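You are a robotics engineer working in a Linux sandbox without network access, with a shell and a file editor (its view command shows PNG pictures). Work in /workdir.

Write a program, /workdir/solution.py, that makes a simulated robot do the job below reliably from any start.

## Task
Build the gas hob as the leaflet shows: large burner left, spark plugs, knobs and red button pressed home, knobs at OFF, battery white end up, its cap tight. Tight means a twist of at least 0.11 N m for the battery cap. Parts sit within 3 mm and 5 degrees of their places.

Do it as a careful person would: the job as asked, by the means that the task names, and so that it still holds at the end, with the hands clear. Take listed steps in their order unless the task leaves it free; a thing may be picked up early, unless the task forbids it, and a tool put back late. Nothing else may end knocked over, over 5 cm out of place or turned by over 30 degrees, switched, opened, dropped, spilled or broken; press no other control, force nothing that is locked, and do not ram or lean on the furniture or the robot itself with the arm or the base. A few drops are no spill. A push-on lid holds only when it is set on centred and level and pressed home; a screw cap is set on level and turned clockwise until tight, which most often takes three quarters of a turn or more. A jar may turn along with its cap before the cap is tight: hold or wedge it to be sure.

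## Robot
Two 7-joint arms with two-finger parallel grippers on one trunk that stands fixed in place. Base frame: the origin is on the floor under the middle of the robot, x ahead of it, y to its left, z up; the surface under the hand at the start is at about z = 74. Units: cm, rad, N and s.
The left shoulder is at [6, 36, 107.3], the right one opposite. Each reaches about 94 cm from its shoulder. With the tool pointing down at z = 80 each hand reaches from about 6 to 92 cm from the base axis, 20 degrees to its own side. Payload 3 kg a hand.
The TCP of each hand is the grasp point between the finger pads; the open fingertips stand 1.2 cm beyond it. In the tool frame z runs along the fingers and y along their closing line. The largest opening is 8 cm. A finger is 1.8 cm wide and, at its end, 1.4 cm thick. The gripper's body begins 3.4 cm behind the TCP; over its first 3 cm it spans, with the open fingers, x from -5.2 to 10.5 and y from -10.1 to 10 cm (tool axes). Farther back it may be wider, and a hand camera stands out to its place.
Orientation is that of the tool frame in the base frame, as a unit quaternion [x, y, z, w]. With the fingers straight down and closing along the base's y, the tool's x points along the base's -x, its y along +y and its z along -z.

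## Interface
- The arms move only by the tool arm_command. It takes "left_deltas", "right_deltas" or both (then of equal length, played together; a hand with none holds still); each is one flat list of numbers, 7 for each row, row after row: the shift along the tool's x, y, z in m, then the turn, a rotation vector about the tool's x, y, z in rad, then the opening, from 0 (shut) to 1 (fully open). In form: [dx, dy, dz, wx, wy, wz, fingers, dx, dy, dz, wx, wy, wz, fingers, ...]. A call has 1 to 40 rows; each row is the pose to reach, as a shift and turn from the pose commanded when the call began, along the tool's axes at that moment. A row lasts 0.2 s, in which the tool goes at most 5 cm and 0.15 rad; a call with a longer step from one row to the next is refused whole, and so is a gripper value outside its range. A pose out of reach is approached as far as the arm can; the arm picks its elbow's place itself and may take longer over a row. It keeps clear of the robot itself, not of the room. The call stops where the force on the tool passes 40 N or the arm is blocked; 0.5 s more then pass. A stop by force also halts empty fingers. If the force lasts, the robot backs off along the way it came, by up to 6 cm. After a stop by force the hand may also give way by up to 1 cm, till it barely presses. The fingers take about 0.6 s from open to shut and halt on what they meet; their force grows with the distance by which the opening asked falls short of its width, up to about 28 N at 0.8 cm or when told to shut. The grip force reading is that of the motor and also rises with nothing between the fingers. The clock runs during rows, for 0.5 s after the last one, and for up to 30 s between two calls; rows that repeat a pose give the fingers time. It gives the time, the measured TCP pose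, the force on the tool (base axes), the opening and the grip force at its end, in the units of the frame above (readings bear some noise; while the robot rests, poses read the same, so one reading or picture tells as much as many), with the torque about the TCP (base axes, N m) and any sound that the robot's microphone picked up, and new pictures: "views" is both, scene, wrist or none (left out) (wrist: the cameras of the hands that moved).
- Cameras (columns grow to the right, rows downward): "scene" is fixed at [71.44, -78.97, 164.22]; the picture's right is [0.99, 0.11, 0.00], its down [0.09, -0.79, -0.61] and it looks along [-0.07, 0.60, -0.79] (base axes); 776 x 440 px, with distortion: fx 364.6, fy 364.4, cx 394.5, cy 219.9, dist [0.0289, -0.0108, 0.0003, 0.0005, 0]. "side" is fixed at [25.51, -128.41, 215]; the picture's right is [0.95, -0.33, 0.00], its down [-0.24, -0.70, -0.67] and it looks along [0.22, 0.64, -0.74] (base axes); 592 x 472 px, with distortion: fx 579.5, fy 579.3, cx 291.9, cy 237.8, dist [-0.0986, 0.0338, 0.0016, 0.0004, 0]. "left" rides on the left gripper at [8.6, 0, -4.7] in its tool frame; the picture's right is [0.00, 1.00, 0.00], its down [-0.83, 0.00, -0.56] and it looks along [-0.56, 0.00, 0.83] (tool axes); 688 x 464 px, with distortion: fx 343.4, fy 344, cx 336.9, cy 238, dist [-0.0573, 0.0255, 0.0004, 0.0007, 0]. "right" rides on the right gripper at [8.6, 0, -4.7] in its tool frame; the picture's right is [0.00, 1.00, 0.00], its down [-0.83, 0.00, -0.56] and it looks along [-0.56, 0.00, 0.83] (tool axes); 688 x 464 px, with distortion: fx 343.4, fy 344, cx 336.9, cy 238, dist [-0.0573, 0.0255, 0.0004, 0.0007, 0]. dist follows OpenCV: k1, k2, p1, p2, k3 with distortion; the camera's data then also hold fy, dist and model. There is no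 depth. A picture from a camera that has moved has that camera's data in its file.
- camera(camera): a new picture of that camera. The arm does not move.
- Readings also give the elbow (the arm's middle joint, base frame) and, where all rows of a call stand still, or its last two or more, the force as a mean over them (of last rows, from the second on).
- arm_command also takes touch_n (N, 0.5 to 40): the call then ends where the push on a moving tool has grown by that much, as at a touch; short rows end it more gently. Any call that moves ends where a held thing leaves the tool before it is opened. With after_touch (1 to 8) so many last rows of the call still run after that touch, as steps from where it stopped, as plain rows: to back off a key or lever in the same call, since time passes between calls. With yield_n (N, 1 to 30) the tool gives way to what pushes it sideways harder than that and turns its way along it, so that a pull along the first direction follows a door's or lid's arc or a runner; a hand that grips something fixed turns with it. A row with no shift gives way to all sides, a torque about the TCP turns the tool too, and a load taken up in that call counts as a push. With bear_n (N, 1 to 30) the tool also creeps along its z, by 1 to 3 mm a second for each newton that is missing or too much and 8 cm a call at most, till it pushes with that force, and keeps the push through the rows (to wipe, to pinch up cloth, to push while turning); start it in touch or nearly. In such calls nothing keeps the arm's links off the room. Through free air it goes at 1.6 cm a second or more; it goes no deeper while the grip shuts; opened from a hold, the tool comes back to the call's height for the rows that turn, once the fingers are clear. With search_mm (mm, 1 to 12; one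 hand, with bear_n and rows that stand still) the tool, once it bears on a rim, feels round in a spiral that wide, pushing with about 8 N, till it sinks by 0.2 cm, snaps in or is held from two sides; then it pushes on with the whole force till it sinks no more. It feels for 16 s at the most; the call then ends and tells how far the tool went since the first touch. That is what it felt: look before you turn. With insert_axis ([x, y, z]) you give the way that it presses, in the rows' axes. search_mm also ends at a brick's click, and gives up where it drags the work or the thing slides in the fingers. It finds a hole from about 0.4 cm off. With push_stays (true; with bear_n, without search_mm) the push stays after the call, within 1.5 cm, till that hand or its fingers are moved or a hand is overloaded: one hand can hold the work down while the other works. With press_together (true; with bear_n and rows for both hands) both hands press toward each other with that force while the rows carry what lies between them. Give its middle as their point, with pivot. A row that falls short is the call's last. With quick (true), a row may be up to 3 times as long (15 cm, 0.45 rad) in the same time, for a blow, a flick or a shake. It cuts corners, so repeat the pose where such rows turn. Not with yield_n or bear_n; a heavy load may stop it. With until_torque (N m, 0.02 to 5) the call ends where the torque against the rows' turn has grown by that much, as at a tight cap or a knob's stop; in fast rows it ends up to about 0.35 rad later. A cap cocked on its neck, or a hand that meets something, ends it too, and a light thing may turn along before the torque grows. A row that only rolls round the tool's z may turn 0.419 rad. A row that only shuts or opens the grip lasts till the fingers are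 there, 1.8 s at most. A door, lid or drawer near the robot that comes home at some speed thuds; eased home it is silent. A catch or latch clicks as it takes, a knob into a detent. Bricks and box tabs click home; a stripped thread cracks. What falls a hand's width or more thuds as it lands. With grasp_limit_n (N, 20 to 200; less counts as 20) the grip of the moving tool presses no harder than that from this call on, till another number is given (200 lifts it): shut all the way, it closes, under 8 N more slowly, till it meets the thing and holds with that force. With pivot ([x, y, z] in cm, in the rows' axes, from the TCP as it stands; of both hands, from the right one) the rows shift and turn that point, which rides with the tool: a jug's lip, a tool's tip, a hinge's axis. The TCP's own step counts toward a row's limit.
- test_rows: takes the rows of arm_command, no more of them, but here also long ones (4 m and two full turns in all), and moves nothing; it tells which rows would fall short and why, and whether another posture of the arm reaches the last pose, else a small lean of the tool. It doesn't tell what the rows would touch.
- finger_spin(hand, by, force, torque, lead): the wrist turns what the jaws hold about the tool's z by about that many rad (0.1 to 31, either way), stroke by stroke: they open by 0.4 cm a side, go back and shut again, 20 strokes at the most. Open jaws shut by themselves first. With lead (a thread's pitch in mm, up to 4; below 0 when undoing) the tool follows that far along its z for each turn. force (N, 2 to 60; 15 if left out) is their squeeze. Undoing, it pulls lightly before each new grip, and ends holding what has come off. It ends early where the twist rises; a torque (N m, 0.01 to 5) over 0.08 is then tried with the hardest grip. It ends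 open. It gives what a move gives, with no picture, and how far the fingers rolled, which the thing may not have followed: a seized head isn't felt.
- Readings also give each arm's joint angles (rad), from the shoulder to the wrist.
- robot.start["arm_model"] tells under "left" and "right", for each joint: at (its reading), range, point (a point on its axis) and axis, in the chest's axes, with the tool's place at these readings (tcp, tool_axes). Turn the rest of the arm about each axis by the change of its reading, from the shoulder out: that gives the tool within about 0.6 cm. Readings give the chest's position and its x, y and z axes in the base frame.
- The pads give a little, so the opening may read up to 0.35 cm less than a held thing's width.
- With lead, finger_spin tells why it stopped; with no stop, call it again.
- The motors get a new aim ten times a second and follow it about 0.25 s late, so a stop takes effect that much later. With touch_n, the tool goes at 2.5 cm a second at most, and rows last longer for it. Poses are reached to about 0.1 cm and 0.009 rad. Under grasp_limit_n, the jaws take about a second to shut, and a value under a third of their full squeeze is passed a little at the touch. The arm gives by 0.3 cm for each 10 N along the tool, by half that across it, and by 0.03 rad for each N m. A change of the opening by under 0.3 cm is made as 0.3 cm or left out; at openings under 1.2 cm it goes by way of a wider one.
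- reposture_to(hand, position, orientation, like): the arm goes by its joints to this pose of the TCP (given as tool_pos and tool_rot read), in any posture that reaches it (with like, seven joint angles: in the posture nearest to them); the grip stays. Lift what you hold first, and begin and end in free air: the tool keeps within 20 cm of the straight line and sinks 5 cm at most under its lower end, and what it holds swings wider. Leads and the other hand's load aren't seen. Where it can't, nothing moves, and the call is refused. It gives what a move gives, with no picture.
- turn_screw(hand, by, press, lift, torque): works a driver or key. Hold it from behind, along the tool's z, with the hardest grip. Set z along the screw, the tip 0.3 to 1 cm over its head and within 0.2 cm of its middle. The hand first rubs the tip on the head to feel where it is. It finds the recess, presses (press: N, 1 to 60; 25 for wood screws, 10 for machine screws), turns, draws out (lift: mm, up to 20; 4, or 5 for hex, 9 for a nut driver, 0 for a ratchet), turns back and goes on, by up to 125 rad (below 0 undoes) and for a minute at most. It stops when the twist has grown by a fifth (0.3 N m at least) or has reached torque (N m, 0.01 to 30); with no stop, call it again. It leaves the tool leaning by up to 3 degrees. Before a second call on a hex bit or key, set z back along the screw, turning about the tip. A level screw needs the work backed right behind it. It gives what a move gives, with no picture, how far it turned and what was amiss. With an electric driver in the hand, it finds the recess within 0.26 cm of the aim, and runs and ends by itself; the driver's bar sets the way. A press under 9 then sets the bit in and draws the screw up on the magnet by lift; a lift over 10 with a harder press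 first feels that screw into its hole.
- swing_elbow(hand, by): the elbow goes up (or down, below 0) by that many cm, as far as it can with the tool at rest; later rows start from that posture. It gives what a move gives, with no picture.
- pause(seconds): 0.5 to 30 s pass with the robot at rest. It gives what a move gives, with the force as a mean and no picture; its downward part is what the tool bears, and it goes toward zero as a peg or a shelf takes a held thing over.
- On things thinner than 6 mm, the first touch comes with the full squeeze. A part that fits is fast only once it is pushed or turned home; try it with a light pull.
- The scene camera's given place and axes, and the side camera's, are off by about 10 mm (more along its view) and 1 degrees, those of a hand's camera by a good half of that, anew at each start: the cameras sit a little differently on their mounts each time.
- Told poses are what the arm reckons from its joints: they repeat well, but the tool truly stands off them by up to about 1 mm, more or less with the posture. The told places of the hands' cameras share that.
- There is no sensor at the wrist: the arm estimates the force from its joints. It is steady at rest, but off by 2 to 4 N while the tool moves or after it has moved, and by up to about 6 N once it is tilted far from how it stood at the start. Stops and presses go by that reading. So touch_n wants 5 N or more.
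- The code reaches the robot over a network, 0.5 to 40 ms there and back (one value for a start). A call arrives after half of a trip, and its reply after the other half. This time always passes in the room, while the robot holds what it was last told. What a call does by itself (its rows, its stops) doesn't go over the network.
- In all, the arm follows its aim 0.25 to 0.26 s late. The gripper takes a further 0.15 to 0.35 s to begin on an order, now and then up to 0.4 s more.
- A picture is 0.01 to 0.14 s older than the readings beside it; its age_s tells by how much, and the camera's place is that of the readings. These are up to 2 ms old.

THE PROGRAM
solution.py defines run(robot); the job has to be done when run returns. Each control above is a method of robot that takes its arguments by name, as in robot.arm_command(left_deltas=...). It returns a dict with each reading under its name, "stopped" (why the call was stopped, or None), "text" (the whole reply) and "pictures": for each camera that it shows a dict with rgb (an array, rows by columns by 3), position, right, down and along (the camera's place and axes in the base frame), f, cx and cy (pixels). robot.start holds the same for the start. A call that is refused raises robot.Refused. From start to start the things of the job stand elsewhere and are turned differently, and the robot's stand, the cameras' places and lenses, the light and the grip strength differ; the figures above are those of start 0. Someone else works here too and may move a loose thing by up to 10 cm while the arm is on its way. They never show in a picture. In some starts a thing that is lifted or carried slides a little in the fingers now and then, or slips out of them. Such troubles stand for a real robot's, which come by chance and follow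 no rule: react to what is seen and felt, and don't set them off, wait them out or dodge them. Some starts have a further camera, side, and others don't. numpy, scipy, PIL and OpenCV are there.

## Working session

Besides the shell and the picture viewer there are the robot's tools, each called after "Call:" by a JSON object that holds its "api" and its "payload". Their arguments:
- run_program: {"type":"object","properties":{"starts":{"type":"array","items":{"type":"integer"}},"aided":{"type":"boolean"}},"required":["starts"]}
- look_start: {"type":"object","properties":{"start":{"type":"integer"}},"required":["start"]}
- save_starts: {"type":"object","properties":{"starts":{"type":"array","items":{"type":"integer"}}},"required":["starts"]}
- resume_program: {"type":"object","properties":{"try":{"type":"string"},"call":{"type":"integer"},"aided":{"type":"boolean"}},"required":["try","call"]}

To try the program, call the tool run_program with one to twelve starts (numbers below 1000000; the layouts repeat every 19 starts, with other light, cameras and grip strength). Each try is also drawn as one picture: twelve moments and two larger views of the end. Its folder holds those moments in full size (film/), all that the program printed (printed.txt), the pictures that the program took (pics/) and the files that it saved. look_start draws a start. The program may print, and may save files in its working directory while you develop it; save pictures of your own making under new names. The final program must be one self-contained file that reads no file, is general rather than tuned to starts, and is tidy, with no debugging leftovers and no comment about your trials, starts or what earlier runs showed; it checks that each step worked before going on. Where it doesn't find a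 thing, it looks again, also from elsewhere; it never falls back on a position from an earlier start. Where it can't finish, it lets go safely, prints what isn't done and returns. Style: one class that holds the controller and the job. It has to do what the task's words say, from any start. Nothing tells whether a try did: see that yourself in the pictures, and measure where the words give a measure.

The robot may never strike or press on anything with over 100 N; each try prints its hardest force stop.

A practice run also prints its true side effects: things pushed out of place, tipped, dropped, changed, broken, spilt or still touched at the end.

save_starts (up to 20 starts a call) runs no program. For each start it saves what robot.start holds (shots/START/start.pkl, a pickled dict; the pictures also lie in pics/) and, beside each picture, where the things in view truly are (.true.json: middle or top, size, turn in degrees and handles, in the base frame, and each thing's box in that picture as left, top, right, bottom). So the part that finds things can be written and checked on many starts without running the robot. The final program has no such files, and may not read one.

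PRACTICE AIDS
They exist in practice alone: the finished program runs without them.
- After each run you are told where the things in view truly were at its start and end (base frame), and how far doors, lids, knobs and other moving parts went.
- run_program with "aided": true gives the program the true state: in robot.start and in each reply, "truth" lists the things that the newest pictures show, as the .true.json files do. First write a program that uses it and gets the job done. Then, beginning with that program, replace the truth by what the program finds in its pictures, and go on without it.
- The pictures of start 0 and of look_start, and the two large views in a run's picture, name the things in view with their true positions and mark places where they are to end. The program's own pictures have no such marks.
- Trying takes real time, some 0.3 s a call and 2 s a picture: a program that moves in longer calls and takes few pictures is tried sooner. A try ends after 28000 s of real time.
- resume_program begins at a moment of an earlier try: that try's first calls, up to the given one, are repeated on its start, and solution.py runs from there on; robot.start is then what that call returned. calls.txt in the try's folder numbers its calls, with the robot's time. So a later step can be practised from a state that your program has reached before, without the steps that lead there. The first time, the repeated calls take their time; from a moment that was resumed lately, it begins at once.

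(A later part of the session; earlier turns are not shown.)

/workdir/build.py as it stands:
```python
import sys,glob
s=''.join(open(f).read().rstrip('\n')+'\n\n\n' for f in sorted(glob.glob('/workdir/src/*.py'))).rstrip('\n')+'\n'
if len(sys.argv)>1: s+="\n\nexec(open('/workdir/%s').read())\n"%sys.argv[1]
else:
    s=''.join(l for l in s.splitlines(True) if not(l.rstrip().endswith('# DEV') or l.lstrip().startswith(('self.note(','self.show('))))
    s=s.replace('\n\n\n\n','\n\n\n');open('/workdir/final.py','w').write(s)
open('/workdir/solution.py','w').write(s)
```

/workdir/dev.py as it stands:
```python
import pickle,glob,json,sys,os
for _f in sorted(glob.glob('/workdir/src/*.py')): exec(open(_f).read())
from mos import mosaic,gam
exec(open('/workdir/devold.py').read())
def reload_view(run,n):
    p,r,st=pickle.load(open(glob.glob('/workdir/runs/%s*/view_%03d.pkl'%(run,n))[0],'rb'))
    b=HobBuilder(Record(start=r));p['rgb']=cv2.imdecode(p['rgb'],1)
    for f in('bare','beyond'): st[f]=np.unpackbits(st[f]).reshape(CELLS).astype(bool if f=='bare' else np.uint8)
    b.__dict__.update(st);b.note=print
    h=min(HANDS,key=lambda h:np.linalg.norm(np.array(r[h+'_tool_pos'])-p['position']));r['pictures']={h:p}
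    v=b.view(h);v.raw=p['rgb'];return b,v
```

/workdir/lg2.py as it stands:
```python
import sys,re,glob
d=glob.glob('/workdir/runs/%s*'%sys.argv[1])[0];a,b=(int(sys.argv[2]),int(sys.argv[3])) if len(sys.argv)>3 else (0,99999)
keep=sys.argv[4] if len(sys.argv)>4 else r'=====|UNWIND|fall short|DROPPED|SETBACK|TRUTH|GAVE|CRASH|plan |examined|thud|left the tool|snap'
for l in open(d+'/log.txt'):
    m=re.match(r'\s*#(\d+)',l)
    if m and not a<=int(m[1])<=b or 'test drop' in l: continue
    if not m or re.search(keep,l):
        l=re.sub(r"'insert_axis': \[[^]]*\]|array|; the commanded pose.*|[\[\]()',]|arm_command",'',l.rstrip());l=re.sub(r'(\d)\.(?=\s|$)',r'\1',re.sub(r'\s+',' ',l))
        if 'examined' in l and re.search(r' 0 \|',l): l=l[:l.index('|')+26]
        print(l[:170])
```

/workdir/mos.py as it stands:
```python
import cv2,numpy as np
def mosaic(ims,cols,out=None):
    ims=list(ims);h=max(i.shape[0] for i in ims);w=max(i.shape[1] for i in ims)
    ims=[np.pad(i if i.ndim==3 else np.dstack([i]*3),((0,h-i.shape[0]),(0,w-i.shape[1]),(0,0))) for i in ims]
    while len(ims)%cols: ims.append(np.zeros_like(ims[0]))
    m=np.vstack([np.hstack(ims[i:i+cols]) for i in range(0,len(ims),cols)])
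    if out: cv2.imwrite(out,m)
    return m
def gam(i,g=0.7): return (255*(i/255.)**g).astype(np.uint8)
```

Call:
{"api": "run_program", "payload": {"starts": [76,77,78,79,80,81,82,83,84,85,86,87]}}

```text
start 76: the program ran to its end; ended at 870 s after 470 calls; force stops 0; side effects: none; picture: runs/044_start76/film.png
truly, at the start (base frame, cm): gas hob middle [79.0, -4.2, 78.2], turned -87.0 degrees; drip bowl middle [53.1, 20.8, 74.7], turned -58.0 degrees; large burner base middle [83.6, -50.7, 75.2], turned -83.0 degrees; large flame ring middle [86.7, 47.3, 74.5], turned -146.0 degrees; large burner cap middle [70.7, -36.1, 74.6], turned 159.0 degrees; pan support middle [75.6, 23.8, 76.7], turned 1.0 degrees; knob bezel middle [59.7, 34.2, 74.4], turned 85.0 degrees; drip bowl middle [57.4, -35.5, 74.7], turned 111.0 degrees; small burner base middle [65.2, 46.7, 75.2], turned 95.0 degrees; small flame ring middle [61.6, -57.3, 74.5], turned 30.0 degrees; small burner cap middle [78.4, 38.2, 74.6], turned -104.0 degrees; pan support middle [84.3, -36.8, 76.7], turned -79.0 degrees; knob bezel middle [58.6, -21.5, 74.4], turned -116.0 degrees; igniter battery middle [48.4, -1.7, 76.5], turned -154.0 degrees; spark plug middle [54.0, -3.3, 76.1], turned -74.0 degrees; hob knob middle [52.6, 6.8, 75.2], turned -98.0 degrees
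truly, at the end (base frame, cm): gas hob middle [78.9, -4.2, 78.2], turned -87.0 degrees; drip bowl middle [80.0, 4.6, 80.9], turned -87.0 degrees; large burner base middle [80.1, 4.7, 81.6], turned -65.0 degrees; large flame ring middle [80.0, 4.7, 82.9], turned 173.0 degrees; large burner cap middle [80.0, 4.7, 83.5], turned -108.0 degrees; pan support middle [80.0, 4.7, 82.9], turned 3.0 degrees; knob bezel middle [70.7, -13.6, 80.6], turned 149.0 degrees; drip bowl middle [81.1, -12.9, 80.9], turned -87.0 degrees; small burner base middle [81.0, -12.9, 81.6], turned 52.0 degrees; small flame ring middle [81.0, -12.9, 82.9], turned 108.0 degrees; small burner cap middle [81.1, -12.9, 83.5], turned -130.0 degrees; pan support middle [81.0, -12.9, 82.9], turned -87.0 degrees; knob bezel middle [69.7, 4.0, 80.6], turned -83.0 degrees; igniter battery middle [70.1, -4.7, 78.9], turned 165.0 degrees; hob knob middle [69.6, 4.1, 82.3], turned -87.0 degrees; spark plug middle [83.7, 4.9, 81.9], turned -102.0 degrees
The hob is built.

start 77: the program ran to its end; ended at 921 s after 464 calls; force stops 0; side effects: none; picture: runs/044_start77/film.png
truly, at the start (base frame, cm): gas hob middle [68.8, -1.0, 78.2], turned -95.0 degrees; drip bowl middle [55.5, 28.9, 74.7], turned -91.0 degrees; large burner base middle [85.9, -52.9, 75.2], turned -134.0 degrees; large flame ring middle [76.1, 45.2, 74.5], turned 129.0 degrees; large burner cap middle [57.7, -49.1, 74.6], turned 70.0 degrees; pan support middle [78.5, 29.0, 76.7], turned 169.0 degrees; knob bezel middle [48.1, 39.6, 74.4], turned 13.0 degrees; drip bowl middle [60.0, -28.8, 74.7], turned 97.0 degrees; small burner base middle [62.3, 50.3, 75.2], turned -37.0 degrees; small flame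 ring middle [67.4, -44.3, 74.5], turned 15.0 degrees; small burner cap middle [62.6, 42.9, 74.6], turned -4.0 degrees; pan support middle [83.0, -35.7, 76.7], turned 152.0 degrees; knob bezel middle [48.0, -22.0, 74.4], turned 12.0 degrees; igniter battery middle [44.7, 7.3, 76.5], turned 122.0 degrees; spark plug middle [49.4, 3.1, 76.1], turned -89.0 degrees; hob knob middle [48.7, 18.3, 75.2], turned 30.0 degrees
truly, at the end (base frame, cm): gas hob middle [68.8, -1.0, 78.2], turned -94.0 degrees; drip bowl middle [71.1, 7.6, 80.9], turned -95.0 degrees; large burner base middle [71.1, 7.7, 81.6], turned -79.0 degrees; large flame ring middle [71.0, 7.8, 82.9], turned 110.0 degrees; large burner cap middle [71.1, 7.8, 83.5], turned 122.0 degrees; pan support middle [71.0, 7.7, 82.9], turned 176.0 degrees; knob bezel middle [59.4, -9.0, 80.6], turned 100.0 degrees; drip bowl middle [69.7, -10.0, 80.9], turned -95.0 degrees; small burner base middle [69.8, -10.0, 81.6], turned -41.0 degrees; small flame ring middle [69.7, -10.0, 82.9], turned 55.0 degrees; small burner cap middle [69.8, -9.9, 83.5], turned 7.0 degrees; pan support middle [69.7, -10.0, 82.9], turned 176.0 degrees; knob bezel middle [60.8, 8.4, 80.6], turned 22.0 degrees; igniter battery middle [60.0, -0.3, 78.9], turned 147.0 degrees; spark plug middle [74.8, 7.3, 81.9], turned -64.0 degrees; hob knob middle [60.7, 8.4, 82.3], turned -95.0 degrees
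Setback: the large flame ring slipped out of the fingers
The hob is built.

start 78: the program ran to its end; ended at 807 s after 430 calls; force stops 1, the hardest at 40 N; side effects: none; picture: runs/044_start78/film.png
truly, at the start (base frame, cm): gas hob middle [64.1, 4.2, 78.2], turned -84.0 degrees; drip bowl middle [49.7, 30.9, 74.7], turned 3.0 degrees; large burner base middle [61.0, -39.0, 75.2], turned 172.0 degrees; large flame ring middle [74.1, 45.8, 74.5], turned -144.0 degrees; large burner cap middle [49.7, -45.3, 74.6], turned 151.0 degrees; pan support middle [65.5, 32.6, 76.7], turned -93.0 degrees; knob bezel middle [46.6, -11.1, 74.4], turned 98.0 degrees; drip bowl middle [42.9, -26.5, 74.7], turned -127.0 degrees; small burner base middle [80.3, 32.5, 75.2], turned 147.0 degrees; small flame ring middle [79.1, -36.5, 74.5], turned -132.0 degrees; small burner cap middle [61.6, 60.9, 74.6], turned -157.0 degrees; pan support middle [65.8, -24.1, 76.7], turned -92.0 degrees; knob bezel middle [40.6, -8.3, 74.4], turned 179.0 degrees; igniter battery middle [40.1, 16.7, 76.5], turned -61.0 degrees; spark plug middle [46.7, 8.3, 76.1], turned -90.0 degrees; hob knob middle [41.1, 8.2, 75.2], turned 113.0 degrees
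truly, at the end (base frame, cm): gas hob middle [64.1, 4.2, 78.2], turned -84.0 degrees; drip bowl middle [66.8, -4.3, 80.9], turned -84.0 degrees; large burner base middle [64.7, 13.1, 81.6], turned -180.0 degrees; large flame ring middle [64.7, 13.1, 82.9], turned 177.0 degrees; large burner cap middle [64.7, 13.1, 83.5], turned -155.0 degrees; pan support middle [64.7, 13.1, 82.9], turned -84.0 degrees; knob bezel middle [56.5, -5.6, 80.6], turned 119.0 degrees; drip bowl middle [64.8, 13.1, 80.9], turned -84.0 degrees; small burner base middle [66.8, -4.4, 81.6], turned 139.0 degrees; small flame ring middle [66.7, -4.4, 82.9], turned -110.0 degrees; small burner cap middle [66.7, -4.4, 83.5], turned 134.0 degrees; pan support middle [66.7, -4.4, 82.9], turned -83.0 degrees; knob bezel middle [54.5, 12.0, 80.6], turned 170.0 degrees; igniter battery middle [55.3, 3.2, 78.9], turned -115.0 degrees; spark plug middle [68.4, 13.5, 81.9], turned -83.0 degrees; hob knob middle [56.4, -5.5, 82.3], turned -84.0 degrees
Setback: the large burner base slipped out of the fingers
The hob is built.

start 79: the program ran to its end; ended at 797 s after 434 calls; force stops 0; side effects: none; picture: runs/044_start79/film.png
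truly, at the start (base frame, cm): gas hob middle [72.1, -15.4, 78.2], turned -81.0 degrees; drip bowl middle [53.3, 17.9, 74.7], turned 174.0 degrees; large burner base middle [79.1, -59.2, 75.2], turned -159.0 degrees; large flame ring middle [64.7, 34.4, 74.5], turned 91.0 degrees; large burner cap middle [59.2, -55.7, 74.6], turned -104.0 degrees; pan support middle [74.2, 19.0, 76.7], turned -99.0 degrees; knob bezel middle [51.0, 5.3, 74.4], turned -171.0 degrees; drip bowl middle [54.3, -43.1, 74.7], turned 3.0 degrees; small burner base middle [80.8, 35.6, 75.2], turned 50.0 degrees; small flame ring middle [88.0, -57.5, 74.5], turned 92.0 degrees; small burner cap middle [55.3, 32.8, 74.6], turned 50.0 degrees; pan support middle [73.3, -44.7, 76.7], turned -94.0 degrees; knob bezel middle [51.3, -68.5, 74.4], turned -150.0 degrees; igniter battery middle [50.7, -15.6, 76.5], turned -177.0 degrees; spark plug middle [54.2, -3.7, 76.1], turned -96.0 degrees; hob knob middle [46.0, -6.5, 75.2], turned -10.0 degrees
truly, at the end (base frame, cm): gas hob middle [72.1, -15.4, 78.2], turned -81.0 degrees; drip bowl middle [75.0, -23.8, 80.9], turned -80.0 degrees; large burner base middle [72.3, -6.5, 81.6], turned -126.0 degrees; large flame ring middle [72.3, -6.6, 82.9], turned 114.0 degrees; large burner cap middle [72.4, -6.5, 83.5], turned -66.0 degrees; pan support middle [75.0, -23.8, 82.9], turned -81.0 degrees; knob bezel middle [62.1, -8.1, 80.6], turned -162.0 degrees; drip bowl middle [72.3, -6.5, 80.9], turned -80.0 degrees; small burner base middle [75.0, -23.9, 81.6], turned 7.0 degrees; small flame ring middle [75.0, -23.9, 82.9], turned 100.0 degrees; small burner cap middle [75.0, -23.9, 83.5], turned -43.0 degrees; pan support middle [72.4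, -6.4, 82.9], turned -81.0 degrees; knob bezel middle [64.8, -25.5, 80.6], turned -171.0 degrees; igniter battery middle [63.3, -16.8, 78.9], turned 161.0 degrees; hob knob middle [62.1, -8.1, 82.3], turned -81.0 degrees; hob knob middle [64.7, -25.5, 82.3], turned -81.0 degrees
The hob is built.

start 80: the program ran to its end; ended at 998 s after 494 calls; force stops 0; side effects: none; picture: runs/044_start80/film.png
truly, at the start (base frame, cm): gas hob middle [57.1, -9.5, 78.2], turned -88.0 degrees; drip bowl middle [44.9, 20.2, 74.7], turned -18.0 degrees; large burner base middle [59.1, -59.4, 75.2], turned -25.0 degrees; large flame ring middle [71.5, 42.6, 74.5], turned -78.0 degrees; large burner cap middle [48.5, -63.7, 74.6], turned -33.0 degrees; pan support middle [63.2, 19.7, 76.7], turned -77.0 degrees; knob bezel middle [38.3, 39.3, 74.4], turned 172.0 degrees; drip bowl middle [47.8, -44.6, 74.7], turned -1.0 degrees; small burner base middle [50.5, 38.8, 75.2], turned -126.0 degrees; small flame ring middle [67.6, -59.0, 74.5], turned 133.0 degrees; small burner cap middle [62.7, 35.9, 74.6], turned 86.0 degrees; pan support middle [66.4, -40.9, 76.7], turned 171.0 degrees; knob bezel middle [46.3, -33.9, 74.4], turned -25.0 degrees; igniter battery middle [35.6, -17.3, 76.5], turned 113.0 degrees; spark plug middle [40.9, -6.8, 76.1], turned -88.0 degrees; hob knob middle [40.9, 6.5, 75.2], turned -6.0 degrees
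truly, at the end (base frame, cm): gas hob middle [57.1, -9.5, 78.2], turned -88.0 degrees; drip bowl middle [58.4, -0.6, 80.9], turned -88.0 degrees; large burner base middle [58.4, -0.6, 81.6], turned 52.0 degrees; large flame ring middle [58.4, -0.7, 82.9], turned -105.0 degrees; large burner cap middle [58.4, -0.6, 83.5], turned 29.0 degrees; pan support middle [58.4, -0.7, 82.9], turned -88.0 degrees; knob bezel middle [47.9, -1.1, 80.6], turned 8.0 degrees; drip bowl middle [59.1, -18.3, 80.9], turned -88.0 degrees; small burner base middle [59.1, -18.2, 81.6], turned -169.0 degrees; small flame ring middle [59.1, -18.3, 82.9], turned 165.0 degrees; small burner cap middle [59.1, -18.3, 83.5], turned 73.0 degrees; pan support middle [59.0, -18.2, 82.9], turned -178.0 degrees; knob bezel middle [48.7, -18.6, 80.6], turned -36.0 degrees; igniter battery middle [48.2, -9.8, 78.9], turned 173.0 degrees; spark plug middle [62.1, -0.5, 81.9], turned -88.0 degrees; hob knob middle [48.6, -18.6, 82.3], turned -88.0 degrees
Setback: the drip bowl was missed
Setback: the knob slipped out of the fingers
The hob is built.

start 81: the program ran to its end; ended at 1042 s after 506 calls; force stops 0; side effects: none; picture: runs/044_start81/film.png
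truly, at the start (base frame, cm): gas hob middle [59.1, -8.9, 78.2], turned -91.0 degrees; drip bowl middle [44.4, 19.8, 74.7], turned 115.0 degrees; large burner base middle [61.6, -54.2, 75.2], turned -92.0 degrees; large flame ring middle [66.6, 44.8, 74.5], turned 147.0 degrees; large burner cap middle [49.8, -51.1, 74.6], turned -156.0 degrees; pan support middle [68.2, 23.1, 76.7], turned 31.0 degrees; knob bezel middle [39.8, 7.6, 74.4], turned -78.0 degrees; drip bowl middle [45.6, -36.7, 74.7], turned -3.0 degrees; small burner base middle [54.4, 34.5, 75.2], turned -79.0 degrees; small flame ring middle [72.3, -54.8, 74.5], turned 137.0 degrees; small burner cap middle [41.4, 35.1, 74.6], turned -93.0 degrees; pan support middle [65.1, -39.1, 76.7], turned -133.0 degrees; knob bezel middle [39.9, -26.4, 74.4], turned -88.0 degrees; igniter battery middle [40.8, -17.1, 76.5], turned 80.0 degrees; hob knob middle [42.6, 1.2, 75.2], turned -137.0 degrees; spark plug middle [36.4, -9.4, 76.1], turned -85.0 degrees
truly, at the end (base frame, cm): gas hob middle [59.1, -8.9, 78.2], turned -91.0 degrees; drip bowl middle [61.0, -0.1, 80.9], turned -91.0 degrees; large burner base middle [60.9, -0.2, 81.6], turned -32.0 degrees; large flame ring middle [60.9, -0.2, 82.9], turned 101.0 degrees; large burner cap middle [60.9, -0.1, 83.5], turned -116.0 degrees; pan support middle [61.0, -0.2, 82.9], turned -1.0 degrees; knob bezel middle [50.6, 0.0, 80.6], turned -49.0 degrees; drip bowl middle [60.6, -17.8, 80.9], turned -91.0 degrees; small burner base middle [60.6, -17.8, 81.6], turned -125.0 degrees; small flame ring middle [60.6, -17.8, 82.9], turned 169.0 degrees; small burner cap middle [60.7, -17.8, 83.5], turned -68.0 degrees; pan support middle [60.6, -17.7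, 82.9], turned -91.0 degrees; knob bezel middle [50.2, -17.6, 80.6], turned 75.0 degrees; igniter battery middle [50.3, -8.8, 78.9], turned 124.0 degrees; spark plug middle [64.6, -0.2, 81.9], turned -61.0 degrees; hob knob middle [50.2, -17.6, 82.3], turned -91.0 degrees
Setback: the large burner cap was missed
Setback: the large burner cap slipped out of the fingers
Setback: the pan support slipped out of the fingers
The hob is built.

start 82: the program ran to its end; ended at 811 s after 436 calls; force stops 0; side effects: none; picture: runs/044_start82/film.png
truly, at the start (base frame, cm): gas hob middle [71.4, 5.1, 78.2], turned -88.0 degrees; drip bowl middle [56.4, 36.1, 74.7], turned -160.0 degrees; large burner base middle [57.2, -50.4, 75.2], turned 5.0 degrees; large flame ring middle [70.0, 59.9, 74.5], turned -68.0 degrees; large burner cap middle [63.1, -37.0, 74.6], turned -7.0 degrees; pan support middle [72.1, 34.6, 76.7], turned -91.0 degrees; knob bezel middle [50.7, 11.0, 74.4], turned 132.0 degrees; drip bowl middle [57.4, -22.0, 74.7], turned 5.0 degrees; small burner base middle [83.4, 34.0, 75.2], turned -22.0 degrees; small flame ring middle [70.2, -47.7, 74.5], turned 52.0 degrees; small burner cap middle [58.4, 49.1, 74.6], turned -106.0 degrees; pan support middle [79.9, -31.9, 76.7], turned -96.0 degrees; knob bezel middle [77.9, -17.4, 74.4], turned -159.0 degrees; igniter battery middle [56.1, 10.4, 76.5], turned 23.0 degrees; spark plug middle [52.2, 1.4, 76.1], turned -86.0 degrees; hob knob middle [51.5, 21.8, 75.2], turned -131.0 degrees
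truly, at the end (base frame, cm): gas hob middle [71.4, 5.1, 78.2], turned -88.0 degrees; drip bowl middle [72.7, 13.9, 80.9], turned -88.0 degrees; large burner base middle [72.8, 13.9, 81.6], turned 142.0 degrees; large flame ring middle [72.7, 13.9, 82.9], turned -96.0 degrees; large burner cap middle [72.7, 13.9, 83.5], turned -50.0 degrees; pan support middle [72.7, 13.9, 82.9], turned -88.0 degrees; knob bezel middle [62.3, 13.6, 80.6], turned 118.0 degrees; drip bowl middle [73.3, -3.7, 80.9], turned -89.0 degrees; small burner base middle [73.3, -3.7, 81.6], turned -20.0 degrees; small flame ring middle [73.3, -3.7, 82.9], turned 98.0 degrees; small burner cap middle [73.3, -3.7, 83.5], turned -150.0 degrees; pan support middle [73.3, -3.7, 82.9], turned -88.0 degrees; knob bezel middle [62.8, -4.0, 80.6], turned 98.0 degrees; igniter battery middle [62.6, 4.8, 78.9], turned 40.0 degrees; spark plug middle [76.4, 14.0, 81.9], turned -58.0 degrees; hob knob middle [62.3, 13.6, 82.3], turned -88.0 degrees
Setback: the drip bowl was missed
The hob is built.

start 83: the program ran to its end; ended at 900 s after 465 calls; force stops 0; side effects: none; picture: runs/044_start83/film.png
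truly, at the start (base frame, cm): gas hob middle [67.7, 5.4, 78.2], turned -95.0 degrees; drip bowl middle [43.0, 32.9, 74.7], turned -121.0 degrees; large burner base middle [82.9, -27.5, 75.2], turned 125.0 degrees; large flame ring middle [62.9, 55.6, 74.5], turned -41.0 degrees; large burner cap middle [57.3, -44.1, 74.6], turned 32.0 degrees; pan support middle [69.7, 33.5, 76.7], turned -95.0 degrees; knob bezel middle [54.6, 53.4, 74.4], turned 51.0 degrees; drip bowl middle [51.7, -23.7, 74.7], turned -18.0 degrees; small burner base middle [85.4, 44.1, 75.2], turned -100.0 degrees; small flame ring middle [78.7, -17.6, 74.5], turned -177.0 degrees; small burner cap middle [57.1, 45.2, 74.6], turned -174.0 degrees; pan support middle [67.5, -24.0, 76.7], turned -87.0 degrees; knob bezel middle [42.5, -11.1, 74.4], turned -4.0 degrees; igniter battery middle [51.3, 5.4, 76.5], turned 15.0 degrees; spark plug middle [45.6, 4.7, 76.1], turned -88.0 degrees; hob knob middle [46.7, 20.5, 75.2], turned 65.0 degrees
truly, at the end (base frame, cm): gas hob middle [67.7, 5.4, 78.2], turned -95.0 degrees; drip bowl middle [70.1, 14.1, 80.9], turned -95.0 degrees; large burner base middle [70.1, 14.1, 81.6], turned 165.0 degrees; large flame ring middle [70.1, 14.1, 82.9], turned -76.0 degrees; large burner cap middle [70.1, 14.1, 83.5], turned 164.0 degrees; pan support middle [70.0, 14.1, 82.9], turned -95.0 degrees; knob bezel middle [58.2, -2.6, 80.6], turned 91.0 degrees; drip bowl middle [68.5, -3.5, 80.9], turned -94.0 degrees; small burner base middle [68.5, -3.4, 81.6], turned -134.0 degrees; small flame ring middle [68.4, -3.5, 82.9], turned 123.0 degrees; small burner cap middle [68.4, -3.5, 83.5], turned 135.0 degrees; pan support middle [68.5, -3.4, 82.9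], turned -95.0 degrees; knob bezel middle [59.6, 15.0, 80.6], turned 67.0 degrees; igniter battery middle [58.8, 6.1, 78.9], turned 11.0 degrees; spark plug middle [73.7, 13.8, 81.9], turned -63.0 degrees; hob knob middle [59.7, 15.0, 82.3], turned -95.0 degrees
The hob is built.

start 84: the program ran to its end; ended at 929 s after 467 calls; force stops 0; side effects: none; picture: runs/044_start84/film.png
truly, at the start (base frame, cm): gas hob middle [69.0, -9.0, 78.2], turned -91.0 degrees; drip bowl middle [52.8, 21.0, 74.7], turned -95.0 degrees; large burner base middle [41.4, -55.2, 75.2], turned -29.0 degrees; large flame ring middle [61.1, 42.7, 74.5], turned 128.0 degrees; large burner cap middle [49.7, -58.0, 74.6], turned -3.0 degrees; pan support middle [77.5, 21.3, 76.7], turned -79.0 degrees; knob bezel middle [38.5, 16.9, 74.4], turned -32.0 degrees; drip bowl middle [49.2, -38.2, 74.7], turned -14.0 degrees; small burner base middle [45.8, 35.1, 75.2], turned -94.0 degrees; small flame ring middle [72.5, -54.7, 74.5], turned 155.0 degrees; small burner cap middle [54.2, 31.4, 74.6], turned -163.0 degrees; pan support middle [69.8, -40.9, 76.7], turned -157.0 degrees; knob bezel middle [42.9, -17.3, 74.4], turned 6.0 degrees; igniter battery middle [50.3, 6.3, 76.5], turned -97.0 degrees; spark plug middle [50.9, -3.4, 76.1], turned -83.0 degrees; hob knob middle [41.6, -2.2, 75.2], turned 86.0 degrees
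truly, at the end (base frame, cm): gas hob middle [69.0, -9.0, 78.2], turned -91.0 degrees; drip bowl middle [70.8, -0.2, 80.9], turned -91.0 degrees; large burner base middle [70.8, -0.2, 81.6], turned 90.0 degrees; large flame ring middle [70.8, -0.2, 82.9], turned 97.0 degrees; large burner cap middle [70.9, -0.2, 83.5], turned 56.0 degrees; pan support middle [70.8, -0.2, 82.9], turned -91.0 degrees; knob bezel middle [60.0, -17.5, 80.6], turned -59.0 degrees; drip bowl middle [70.4, -17.7, 80.9], turned -93.0 degrees; small burner base middle [70.4, -17.8, 81.6], turned -36.0 degrees; small flame ring middle [70.4, -17.8, 82.9], turned -146.0 degrees; small burner cap middle [70.5, -17.8, 83.5], turned -179.0 degrees; pan support middle [70.4, -17.7, 82.9], turned 179.0 degrees; knob bezel middle [60.5, 0.1, 80.6], turned 49.0 degrees; igniter battery middle [60.2, -8.7, 78.9], turned -68.0 degrees; spark plug middle [74.5, -0.3, 81.9], turned -92.0 degrees; hob knob middle [60.4, 0.1, 82.3], turned -92.0 degrees
Setback: the hand met something at the drip bowl
Setback: the hob has been shifted
The hob is built.

start 85: the program ran to its end; ended at 748 s after 408 calls; force stops 0; side effects: none; picture: runs/044_start85/film.png
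truly, at the start (base frame, cm): gas hob middle [67.8, 4.8, 78.2], turned -91.0 degrees; drip bowl middle [47.5, 36.9, 74.7], turned -112.0 degrees; large burner base middle [65.9, -49.7, 75.2], turned -82.0 degrees; large flame ring middle [80.1, 55.3, 74.5], turned -37.0 degrees; large burner cap middle [50.1, -42.5, 74.6], turned 41.0 degrees; pan support middle [68.7, 33.9, 76.7], turned -84.0 degrees; knob bezel middle [51.3, 18.2, 74.4], turned 180.0 degrees; drip bowl middle [46.9, -21.7, 74.7], turned -24.0 degrees; small burner base middle [48.6, 48.6, 75.2], turned 9.0 degrees; small flame ring middle [79.9, -44.4, 74.5], turned -105.0 degrees; small burner cap middle [57.3, 50.3, 74.6], turned 0.0 degrees; pan support middle [68.2, -28.9, 76.7], turned -78.0 degrees; knob bezel middle [49.4, -4.2, 74.4], turned 81.0 degrees; igniter battery middle [45.4, 7.1, 76.5], turned 96.0 degrees; spark plug middle [47.2, 11.7, 76.1], turned -74.0 degrees; hob knob middle [43.2, 25.0, 75.2], turned -45.0 degrees
truly, at the end (base frame, cm): gas hob middle [67.8, 4.8, 78.2], turned -91.0 degrees; drip bowl middle [69.6, 13.7, 80.9], turned -91.0 degrees; large burner base middle [69.6, 13.7, 81.6], turned -8.0 degrees; large flame ring middle [69.5, 13.6, 82.9], turned -68.0 degrees; large burner cap middle [69.6, 13.7, 83.5], turned -19.0 degrees; pan support middle [69.6, 13.6, 82.9], turned -91.0 degrees; knob bezel middle [59.2, 13.8, 80.6], turned -166.0 degrees; drip bowl middle [69.3, -4.0, 80.9], turned -90.0 degrees; small burner base middle [69.3, -4.0, 81.6], turned -35.0 degrees; small flame ring middle [69.3, -4.0, 82.9], turned -76.0 degrees; small burner cap middle [69.4, -4.0, 83.5], turned -46.0 degrees; pan support middle [69.3, -4.0, 82.9],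 turned -91.0 degrees; knob bezel middle [58.9, -3.8, 80.6], turned 80.0 degrees; igniter battery middle [59.0, 4.9, 78.9], turned 126.0 degrees; spark plug middle [73.0, -4.0, 81.9], turned -91.0 degrees; hob knob middle [59.1, 13.8, 82.3], turned -91.0 degrees
The hob is built.

start 86: the program ran to its end; ended at 745 s after 411 calls; force stops 0; side effects: none; picture: runs/044_start86/film.png
truly, at the start (base frame, cm): gas hob middle [70.0, -10.0, 78.2], turned -87.0 degrees; drip bowl middle [53.5, 17.5, 74.7], turned 158.0 degrees; large burner base middle [62.0, -52.2, 75.2], turned -135.0 degrees; large flame ring middle [61.6, 32.1, 74.5], turned -98.0 degrees; large burner cap middle [67.3, -63.5, 74.6], turned 69.0 degrees; pan support middle [77.4, 17.6, 76.7], turned -92.0 degrees; knob bezel middle [51.3, 6.0, 74.4], turned -107.0 degrees; drip bowl middle [59.4, -38.8, 74.7], turned 169.0 degrees; small burner base middle [77.7, 35.0, 75.2], turned -169.0 degrees; small flame ring middle [48.6, -39.4, 74.5], turned 20.0 degrees; small burner cap middle [59.7, 45.6, 74.6], turned -60.0 degrees; pan support middle [80.3, -42.7, 76.7], turned -12.0 degrees; knob bezel middle [48.5, -24.7, 74.4], turned -124.0 degrees; igniter battery middle [46.0, -13.7, 76.5], turned 55.0 degrees; spark plug middle [52.0, -7.7, 76.1], turned -86.0 degrees; hob knob middle [50.6, -1.0, 75.2], turned -126.0 degrees
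truly, at the end (base frame, cm): gas hob middle [70.0, -10.0, 78.2], turned -87.0 degrees; drip bowl middle [72.0, -18.8, 80.9], turned -87.0 degrees; large burner base middle [71.2, -1.1, 81.6], turned -86.0 degrees; large flame ring middle [71.1, -1.1, 82.9], turned -124.0 degrees; large burner cap middle [71.2, -1.1, 83.5], turned 132.0 degrees; pan support middle [71.2, -1.2, 82.9], turned -87.0 degrees; knob bezel middle [61.7, -19.3, 80.6], turned -104.0 degrees; drip bowl middle [71.2, -1.2, 80.9], turned -87.0 degrees; small burner base middle [72.1, -18.8, 81.6], turned -91.0 degrees; small flame ring middle [72.1, -18.8, 82.9], turned 39.0 degrees; small burner cap middle [72.1, -18.8, 83.5], turned 92.0 degrees; pan support middle [72.1, -18.8, 82.9], turned 3.0 degrees; knob bezel middle [60.8, -1.7, 80.6], turned -91.0 degrees; igniter battery middle [61.2, -10.4, 78.9], turned 27.0 degrees; spark plug middle [74.9, -1.0, 81.9], turned -87.0 degrees; hob knob middle [61.7, -19.3, 82.3], turned -86.0 degrees
The hob is built.

start 87: the program ran to its end; ended at 751 s after 427 calls; force stops 0; side effects: none; picture: runs/044_start87/film.png
truly, at the start (base frame, cm): gas hob middle [71.1, -0.6, 78.2], turned -89.0 degrees; drip bowl middle [59.9, 30.4, 74.7], turned 13.0 degrees; large burner base middle [82.7, -50.0, 75.2], turned 73.0 degrees; large flame ring middle [72.4, 44.4, 74.5], turned -88.0 degrees; large burner cap middle [72.5, -51.0, 74.6], turned 34.0 degrees; pan support middle [77.8, 27.8, 76.7], turned -76.0 degrees; knob bezel middle [53.9, 11.5, 74.4], turned -78.0 degrees; drip bowl middle [62.5, -29.0, 74.7], turned 35.0 degrees; small burner base middle [50.3, 42.1, 75.2], turned -132.0 degrees; small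 flame ring middle [63.0, -47.7, 74.5], turned -32.0 degrees; small burner cap middle [61.6, 57.5, 74.6], turned 19.0 degrees; pan support middle [84.1, -32.9, 76.7], turned -32.0 degrees; knob bezel middle [54.0, -17.2, 74.4], turned -89.0 degrees; igniter battery middle [55.5, 2.9, 76.5], turned -15.0 degrees; spark plug middle [50.2, 4.9, 76.1], turned -91.0 degrees; hob knob middle [46.5, 9.8, 75.2], turned 175.0 degrees
truly, at the end (base frame, cm): gas hob middle [71.1, -0.6, 78.2], turned -89.0 degrees; drip bowl middle [72.6, 8.2, 80.9], turned -90.0 degrees; large burner base middle [72.6, 8.2, 81.6], turned 119.0 degrees; large flame ring middle [72.6, 8.2, 82.9], turned -118.0 degrees; large burner cap middle [72.6, 8.2, 83.5], turned 79.0 degrees; pan support middle [72.6, 8.2, 82.9], turned -90.0 degrees; knob bezel middle [62.3, -9.5, 80.6], turned -47.0 degrees; drip bowl middle [72.8, -9.4, 80.9], turned -89.0 degrees; small burner base middle [72.8, -9.4, 81.6], turned -71.0 degrees; small flame ring middle [72.8, -9.4, 82.9], turned -2.0 degrees; small burner cap middle [72.7, -9.4, 83.5], turned -71.0 degrees; pan support middle [72.8, -9.4, 82.9], turned 0.0 degrees; knob bezel middle [62.3, 8.1, 80.6], turned -89.0 degrees; igniter battery middle [62.2, -0.7, 78.9], turned -59.0 degrees; spark plug middle [76.3, 8.3, 81.9], turned -75.0 degrees; hob knob middle [62.2, 8.1, 82.3], turned -89.0 degrees
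The hob is built.
```

```bash
cd /workdir && cat ver.py && timeout 550 python3 ver.py 044 2>&1 | cut -c1-260
```

```text
exec(open('/workdir/dev.py').read())
def load(f):
    p=json.load(open(f[:-4]+'.json'));p['rgb']=cv2.imread(f)[...,::-1];v=make_view(p);v.hand=f[:-4].split('_')[-1];v.n=int(os.path.basename(f).split('_')[0])
    v.tool=v.told@inverse(MOUNT);v.screens=[(finger_screen(k),v.tool) for k in (6,8)];v.clear=clear_pixels(v);return v
ims=[]
for run in sys.argv[1:]:
  for d in sorted(glob.glob('runs/%s*'%run)):
    fs=sorted([f for f in glob.glob(d+'/pics/*.png') if not os.path.basename(f).startswith('000') and f[:-4].split('_')[-1] in HANDS],key=lambda f:int(os.path.basename(f).split('_')[0]))
    V=[load(f) for f in fs[:22]];hob=find_hob(V[0],flat(68,0,80.2),24,np.arange(-24,25,2)*DEG,(-2,0,2))[1];hob=flat(*hob[:2,3],80.2,heading(hob));M={}
    for h in('right','left'): M[h],hob=calibration([v for v in V if v.hand==h][h=='right':][:6],hob)
    parts=[(KINDS[s.name].shape,hob@s.seat) for s in STEPS];L=[]
    for f in fs[-14:]:
        v=load(f);v.pose=v.told@M[v.hand];v.screens=[(finger_screen(k),v.tool) for k in (2,4)];v.clear=clear_pixels(v);L.append(v)
    out=[]
    for k in(14,15,17,18):
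        s=STEPS[k];oth=[(WHOLE_HOB,hob)]+parts[:k]+parts[k+1:];best=[]
        for v in L[::-1][:1 if k>15 else 14]:
            if in_sight(v,KINDS[s.name].shape,hob@s.seat,oth)<(.6 if k<16 else .1): continue
            H=fit_pose([v],HOB,hob,(.2,.2,.02,0,0,.005),parts,(6,4,2.5,1.5,1.2))
            sc,p=best_of([(agreement(v,KINDS[s.name].shape,p,oth,1.5)[0],p) for p in[fit_pose([v],KINDS[s.name].shape,H@s.seat@turn(z=y*DEG),(.03,.03,.2,.01,.01,.1*(k<16)),oth,WIDE) for y in((0,-14,14,-28,28) if k<16 else(0,))]])
            best.append((sc,v,H,inverse(H@s.seat)@p))
            if sc>.75: break
        if not best: out.append('%s unseen'%s.name);continue
        sc,v,H,e=best_of(best);out.append('%s(#%d %.2f) dz%+.2f'%(s.name,v.n,sc,e[2,3])+(' yaw%+.1f'%(heading(e)/DEG) if k<16 else ''))
        if k==17: continue
        im,_=from_above(v,moved(H@s.seat,[0,0,2.38 if k<16 else 0]),2.5,.03);im=gam(im.clip(0,255).astype(np.uint8)[...,::-1],.6).copy();c=im.shape[0]//2
        q=H[:2,0]*80
        if k<16: cv2.line(im,(int(c-q[1]),int(c-q[0])),(int(c+q[1]),int(c+q[0])),(0,0,255),1)
        cv2.putText(im,d.split('start')[-1]+' #%d'%v.n,(2,14),0,.5,(255,255,0));ims.append(im)
    print(d[5:],' | '.join(out),flush=True)
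mosaic(ims,min(6,len(ims)),'v/a.png')
044_start76 knob(#517 0.85) dz-0.06 yaw-0.2 | knob(#517 0.87) dz-0.02 yaw-1.0 | battery cap(#517 0.93) dz-0.04 | red button(#517 0.82) dz-0.05
044_start77 knob(#513 0.89) dz-0.06 yaw+0.1 | knob(#513 0.86) dz-0.04 yaw-2.5 | battery cap(#513 0.94) dz-0.03 | red button(#513 0.86) dz-0.04
044_start78 knob(#476 0.93) dz-0.10 yaw+0.4 | knob(#476 0.86) dz-0.00 yaw-0.6 | battery cap(#476 0.96) dz-0.02 | red button(#476 0.87) dz-0.03
044_start79 knob(#481 0.82) dz-0.12 yaw+1.5 | knob(#481 0.84) dz-0.04 yaw-0.3 | battery cap(#481 0.92) dz-0.09 | red button(#481 0.82) dz-0.09
044_start80 knob(#545 0.85) dz-0.05 yaw+0.2 | knob(#545 0.90) dz-0.02 yaw-2.3 | battery cap(#545 0.92) dz-0.03 | red button(#545 0.88) dz-0.02
044_start81 knob(#557 0.87) dz-0.10 yaw-0.2 | knob(#557 0.81) dz+0.00 yaw-2.1 | battery cap(#557 0.94) dz-0.05 | red button(#557 0.87) dz-0.05
044_start82 knob(#483 0.81) dz-0.08 yaw+0.3 | knob(#483 0.76) dz-0.02 yaw-2.9 | battery cap(#483 0.92) dz-0.03 | red button(#483 0.81) dz-0.05
044_start83 knob(#515 0.84) dz-0.09 yaw+0.3 | knob(#515 0.81) dz-0.03 yaw-2.2 | battery cap(#515 0.96) dz-0.04 | red button(#515 0.88) dz-0.03
044_start84 knob(#515 0.90) dz-0.05 yaw+0.4 | knob(#515 0.84) dz-0.02 yaw-3.2 | battery cap(#515 0.94) dz-0.03 | red button(#515 0.90) dz-0.03
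044_start85 knob(#455 0.82) dz-0.08 yaw+0.2 | knob(#455 0.83) dz-0.01 yaw-2.1 | battery cap(#455 0.93) dz-0.05 | red button(#455 0.87) dz-0.06
044_start86 knob(#459 0.91) dz-0.02 yaw+0.9 | knob(#459 0.89) dz-0.02 yaw-1.9 | battery cap(#459 0.89) dz-0.02 | red button(#459 0.86) dz-0.01
044_start87 knob(#475 0.89) dz-0.05 yaw+1.0 | knob(#475 0.88) dz-0.02 yaw-1.5 | battery cap(#475 0.96) dz-0.02 | red button(#475 0.89) dz-0.01
```

View /workdir/v/a.png

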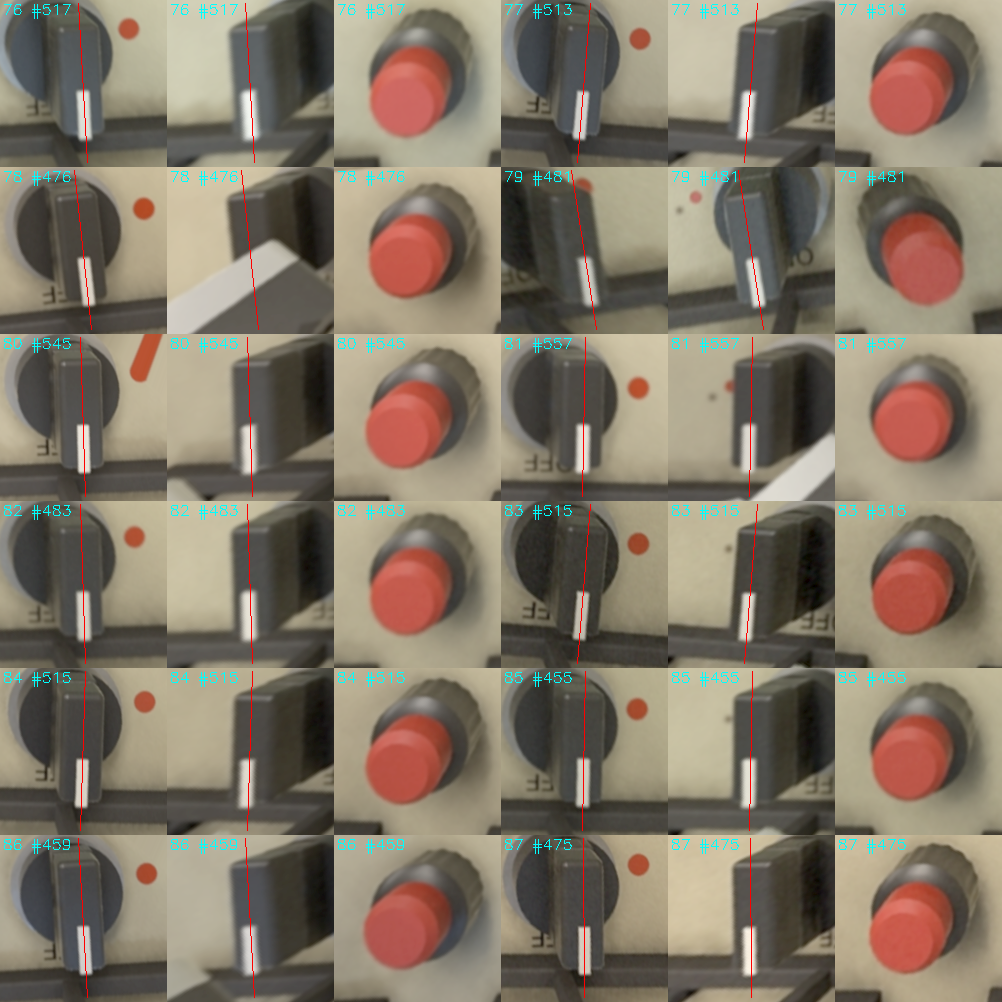

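```bash
cd /workdir && ls runs/044_start84; head -5 runs/044_start84/calls.txt | cut -c1-300; for d in runs/044_*; do echo $d $(grep -c -i snap $d/calls.txt) $(grep -c until_torque $d/calls.txt); done; grep -n until_torque runs/044_start84/calls.txt | cut -c1-300 | tail -5; cat runs/044_start84/printed.txt
```

```text
calls.txt
film
film.png
pics
printed.txt
solution.py
1 2.8 s arm_command
2 5.5 s arm_command
3 6.9 s test_rows
4 9.2 s arm_command
5 9.3 s test_rows
runs/044_start76 0 0
runs/044_start77 0 0
runs/044_start78 0 0
runs/044_start79 0 0
runs/044_start80 0 0
runs/044_start81 0 0
runs/044_start82 0 0
runs/044_start83 0 0
runs/044_start84 0 0
runs/044_start85 0 0
runs/044_start86 0 0
runs/044_start87 0 0
Setback: the hand met something at the drip bowl
Setback: the hob has been shifted
The hob is built.
```

```bash
cd /workdir
python3 build.py devhook.py
```

```text
(no output)
```

Call:
{"api": "run_program", "payload": {"starts": [84], "aided": true}}

```text
start 84: the program ran to its end; ended at 895 s after 465 calls; force stops 0; side effects: none; picture: runs/045_start84/film.png
truly, at the start (base frame, cm): gas hob middle [69.0, -9.0, 78.2], turned -91.0 degrees; drip bowl middle [52.8, 21.0, 74.7], turned -95.0 degrees; large burner base middle [41.4, -55.2, 75.2], turned -29.0 degrees; large flame ring middle [61.1, 42.7, 74.5], turned 128.0 degrees; large burner cap middle [49.7, -58.0, 74.6], turned -3.0 degrees; pan support middle [77.5, 21.3, 76.7], turned -79.0 degrees; knob bezel middle [38.5, 16.9, 74.4], turned -32.0 degrees; drip bowl middle [49.2, -38.2, 74.7], turned -14.0 degrees; small burner base middle [45.8, 35.1, 75.2], turned -94.0 degrees; small flame ring middle [72.5, -54.7, 74.5], turned 155.0 degrees; small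 burner cap middle [54.2, 31.4, 74.6], turned -163.0 degrees; pan support middle [69.8, -40.9, 76.7], turned -157.0 degrees; knob bezel middle [42.9, -17.3, 74.4], turned 6.0 degrees; igniter battery middle [50.3, 6.3, 76.5], turned -97.0 degrees; spark plug middle [50.9, -3.4, 76.1], turned -83.0 degrees; hob knob middle [41.6, -2.2, 75.2], turned 86.0 degrees
truly, at the end (base frame, cm): gas hob middle [69.0, -9.0, 78.2], turned -91.0 degrees; drip bowl middle [70.8, -0.3, 80.9], turned -92.0 degrees; large burner base middle [70.8, -0.2, 81.6], turned 89.0 degrees; large flame ring middle [70.8, -0.3, 82.9], turned 96.0 degrees; large burner cap middle [70.8, -0.2, 83.5], turned 56.0 degrees; pan support middle [70.8, -0.2, 82.9], turned -92.0 degrees; knob bezel middle [60.1, -17.5, 80.6], turned -63.0 degrees; drip bowl middle [70.4, -17.9, 80.9], turned -92.0 degrees; small burner base middle [70.4, -17.8, 81.6], turned -36.0 degrees; small flame ring middle [70.5, -17.7, 82.9], turned -146.0 degrees; small burner cap middle [70.5, -17.8, 83.5], turned -180.0 degrees; pan support middle [70.4, -17.7, 82.9], turned 178.0 degrees; knob bezel middle [60.5, 0.0, 80.6], turned 49.0 degrees; igniter battery middle [60.2, -8.7, 78.9], turned -75.0 degrees; spark plug middle [74.6, -0.3, 81.9], turned -91.0 degrees; hob knob middle [60.5, 0.1, 82.3], turned -92.0 degrees
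Setback: the hob has been shifted
```

```bash
cd /workdir && cp final_v2.py solution.py && python3 lg2.py 045_start84 0 900 'hob |follow|SETBACK|=====|check' | cut -c1-130
```

```text
#40 ===== 0 spark plug wall 100
#51 hob 0.86 -0.22 -0.05 -0.01 -0.04
#59 hob 0.44 0.01 -0.01 0 0.05
#59 check 0.68 0.02 0.06 0.02 -0.4 0.7 0 
#61 hob 0.44 0.01 -0.01 0 0.05
#61 check 0.61 -0.15 0.06 0.12 -0 -0.3 0 
#61 ===== 1 spark plug wall 137
#69 hob 0.8 -0.21 -0.05 -0.01 -0.04
#77 hob 0.82 -0.19 -0.05 -0.01 -0.03
#77 check 0.81 -0.02 0.01 -0.02 -0 -0.4 -0 
#77 ===== 2 drip bowl wall 166
#88 hob 0.84 0.01 0.01 -0 -0.05
#94 hob 0.86 0.02 0.02 0.01 -0.03
#94 check 0.92 -0.03 -0.07 0.01 0 -0 -0.4
#94 ===== 3 drip bowl wall 200
#104 hob 0.42 -0.01 0.07 -0 0.01
#115 hob 0.81 -0.17 -0.04 -0.01 -0.04
#115 check 0.81 -0.03 -0.08 -0.03 0.1 0.1 -0.3
#115 ===== 4 large burner base wall 267
#125 hob 0.33 -0.01 -0.01 -0 -0.14
#128 follow 0.66 -0.21 -0.04 -0.04 -0.13
#128 SETBACK the hob has been shifted
#138 follow 0.66 0.03 -0.02 -0.01 0.01
#148 hob 0.89 0.2 0.05 0.02 0.11
#154 hob 0.8 0.21 0.06 0 0.1
#154 check 0.94 0.04 -0.03 0.11 -0.2 -0 -0 
#154 ===== 5 small burner base wall 369
#164 hob 0.35 0.01 0.01 -0 -0.01
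#167 follow 0.76 0.19 -0.03 0.04 -0.03
#169 hob 0.41 0.07 0.01 -0 0.09
#175 hob 0.88 0.28 0.01 0 0.11
#175 check 0.9 -0.08 -0.05 0.08 -0.1 -0.1 -0 
#175 ===== 6 large flame ring wall 431
#183 hob 0.46 0.05 -0 0 0.15
#190 hob 0.81 0.22 0.04 0.01 0.08
#190 check 0.83 -0.06 -0.15 0.05 0.3 -0.3 -0 
#190 ===== 7 small flame ring wall 470
#204 hob 0.81 0.03 -0.01 -0.01 0.06
#209 hob 0.78 0.01 -0.01 -0 0.1
#209 check 0.91 0.08 0.05 0 -0.3 0.6 0 
#209 ===== 8 large burner cap wall 520
#220 hob 0.83 -0.01 -0.02 -0.01 0.06
#224 hob 0.77 -0 -0.02 -0 0.06
#224 check 0.89 0 -0.03 -0.02 0.2 0.1 0 
#224 ===== 9 small burner cap wall 548
#234 hob 0.84 -0.01 -0.03 -0.01 0.06
#240 hob 0.79 0.01 -0.04 -0 0.07
#240 check 0.81 0.06 -0.02 0.01 0.2 0.6 0 
#240 ===== 10 pan support wall 601
#251 hob 0.82 0.2 0.08 0 0.08
#255 hob 0.83 0.21 0.06 0.01 0.1
#255 check 0.85 -0.03 0.02 -0 -0.1 0.2 -0.3
#255 ===== 11 pan support wall 645
#266 hob 0.74 0.01 -0 -0 0.11
#271 hob 0.76 0.01 -0.01 -0.01 0.08
#271 check 0.82 -0.05 -0.09 -0.08 -0 0 -0
#271 ===== 12 bezel wall 679
#281 hob 0.71 0.22 0.02 0.01 0.05
#286 hob 0.76 0.26 0.02 0.01 0.1
#286 check 0.91 -0.01 -0.04 0.02 -0.1 0.1 -0 
#286 ===== 13 bezel wall 717
#297 hob 0.71 -0 -0.04 -0 0.04
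#301 hob 0.71 -0 -0.04 -0 0.02
#301 check 0.86 0.08 -0.01 -0.01 -0.1 0.3 -0 
#301 ===== 14 knob wall 763
#310 hob 0.66 -0.02 -0.04 -0 -0.05
#320 hob 0.75 -0.01 -0.03 -0 0.03
#320 check 0.85 -0.02 -0.01 -0.03 -0 -0.4 0.5
#320 ===== 15 knob wall 834
#347 hob 0.63 0 -0.04 -0 0.1
#355 hob 0.71 0.02 -0.03 -0 0.04
#355 check 0.87 0.01 0.01 -0.02 -0.5 -0.4 -0.1
#355 ===== 16 battery wall 1008
#365 hob 0.49 0.1 0.03 0 0.04
#372 hob 0.78 0.24 0.04 0 0.09
#372 check 0.84 -0.03 0 -0.01 -0 -0.4 -0 
#372 ===== 17 battery cap wall 1089
#383 hob 0.79 0.07 -0.03 0 0.04
#389 hob 0.8 0.05 0 0 0.07
#443 hob 0.83 0.06 -0.04 0 0.03
#443 check 0.83 -0.05 -0.03 -0.04 -0.1 -0.2 -0 
#443 ===== 18 red button wall 1467
#454 hob 0.39 0.07 -0.01 0 0.03
#463 hob 0.72 0.28 0.05 0 0.0
#463 check 0.91 -0.04 -0.06 0.05 0 -0.1 -0 
```

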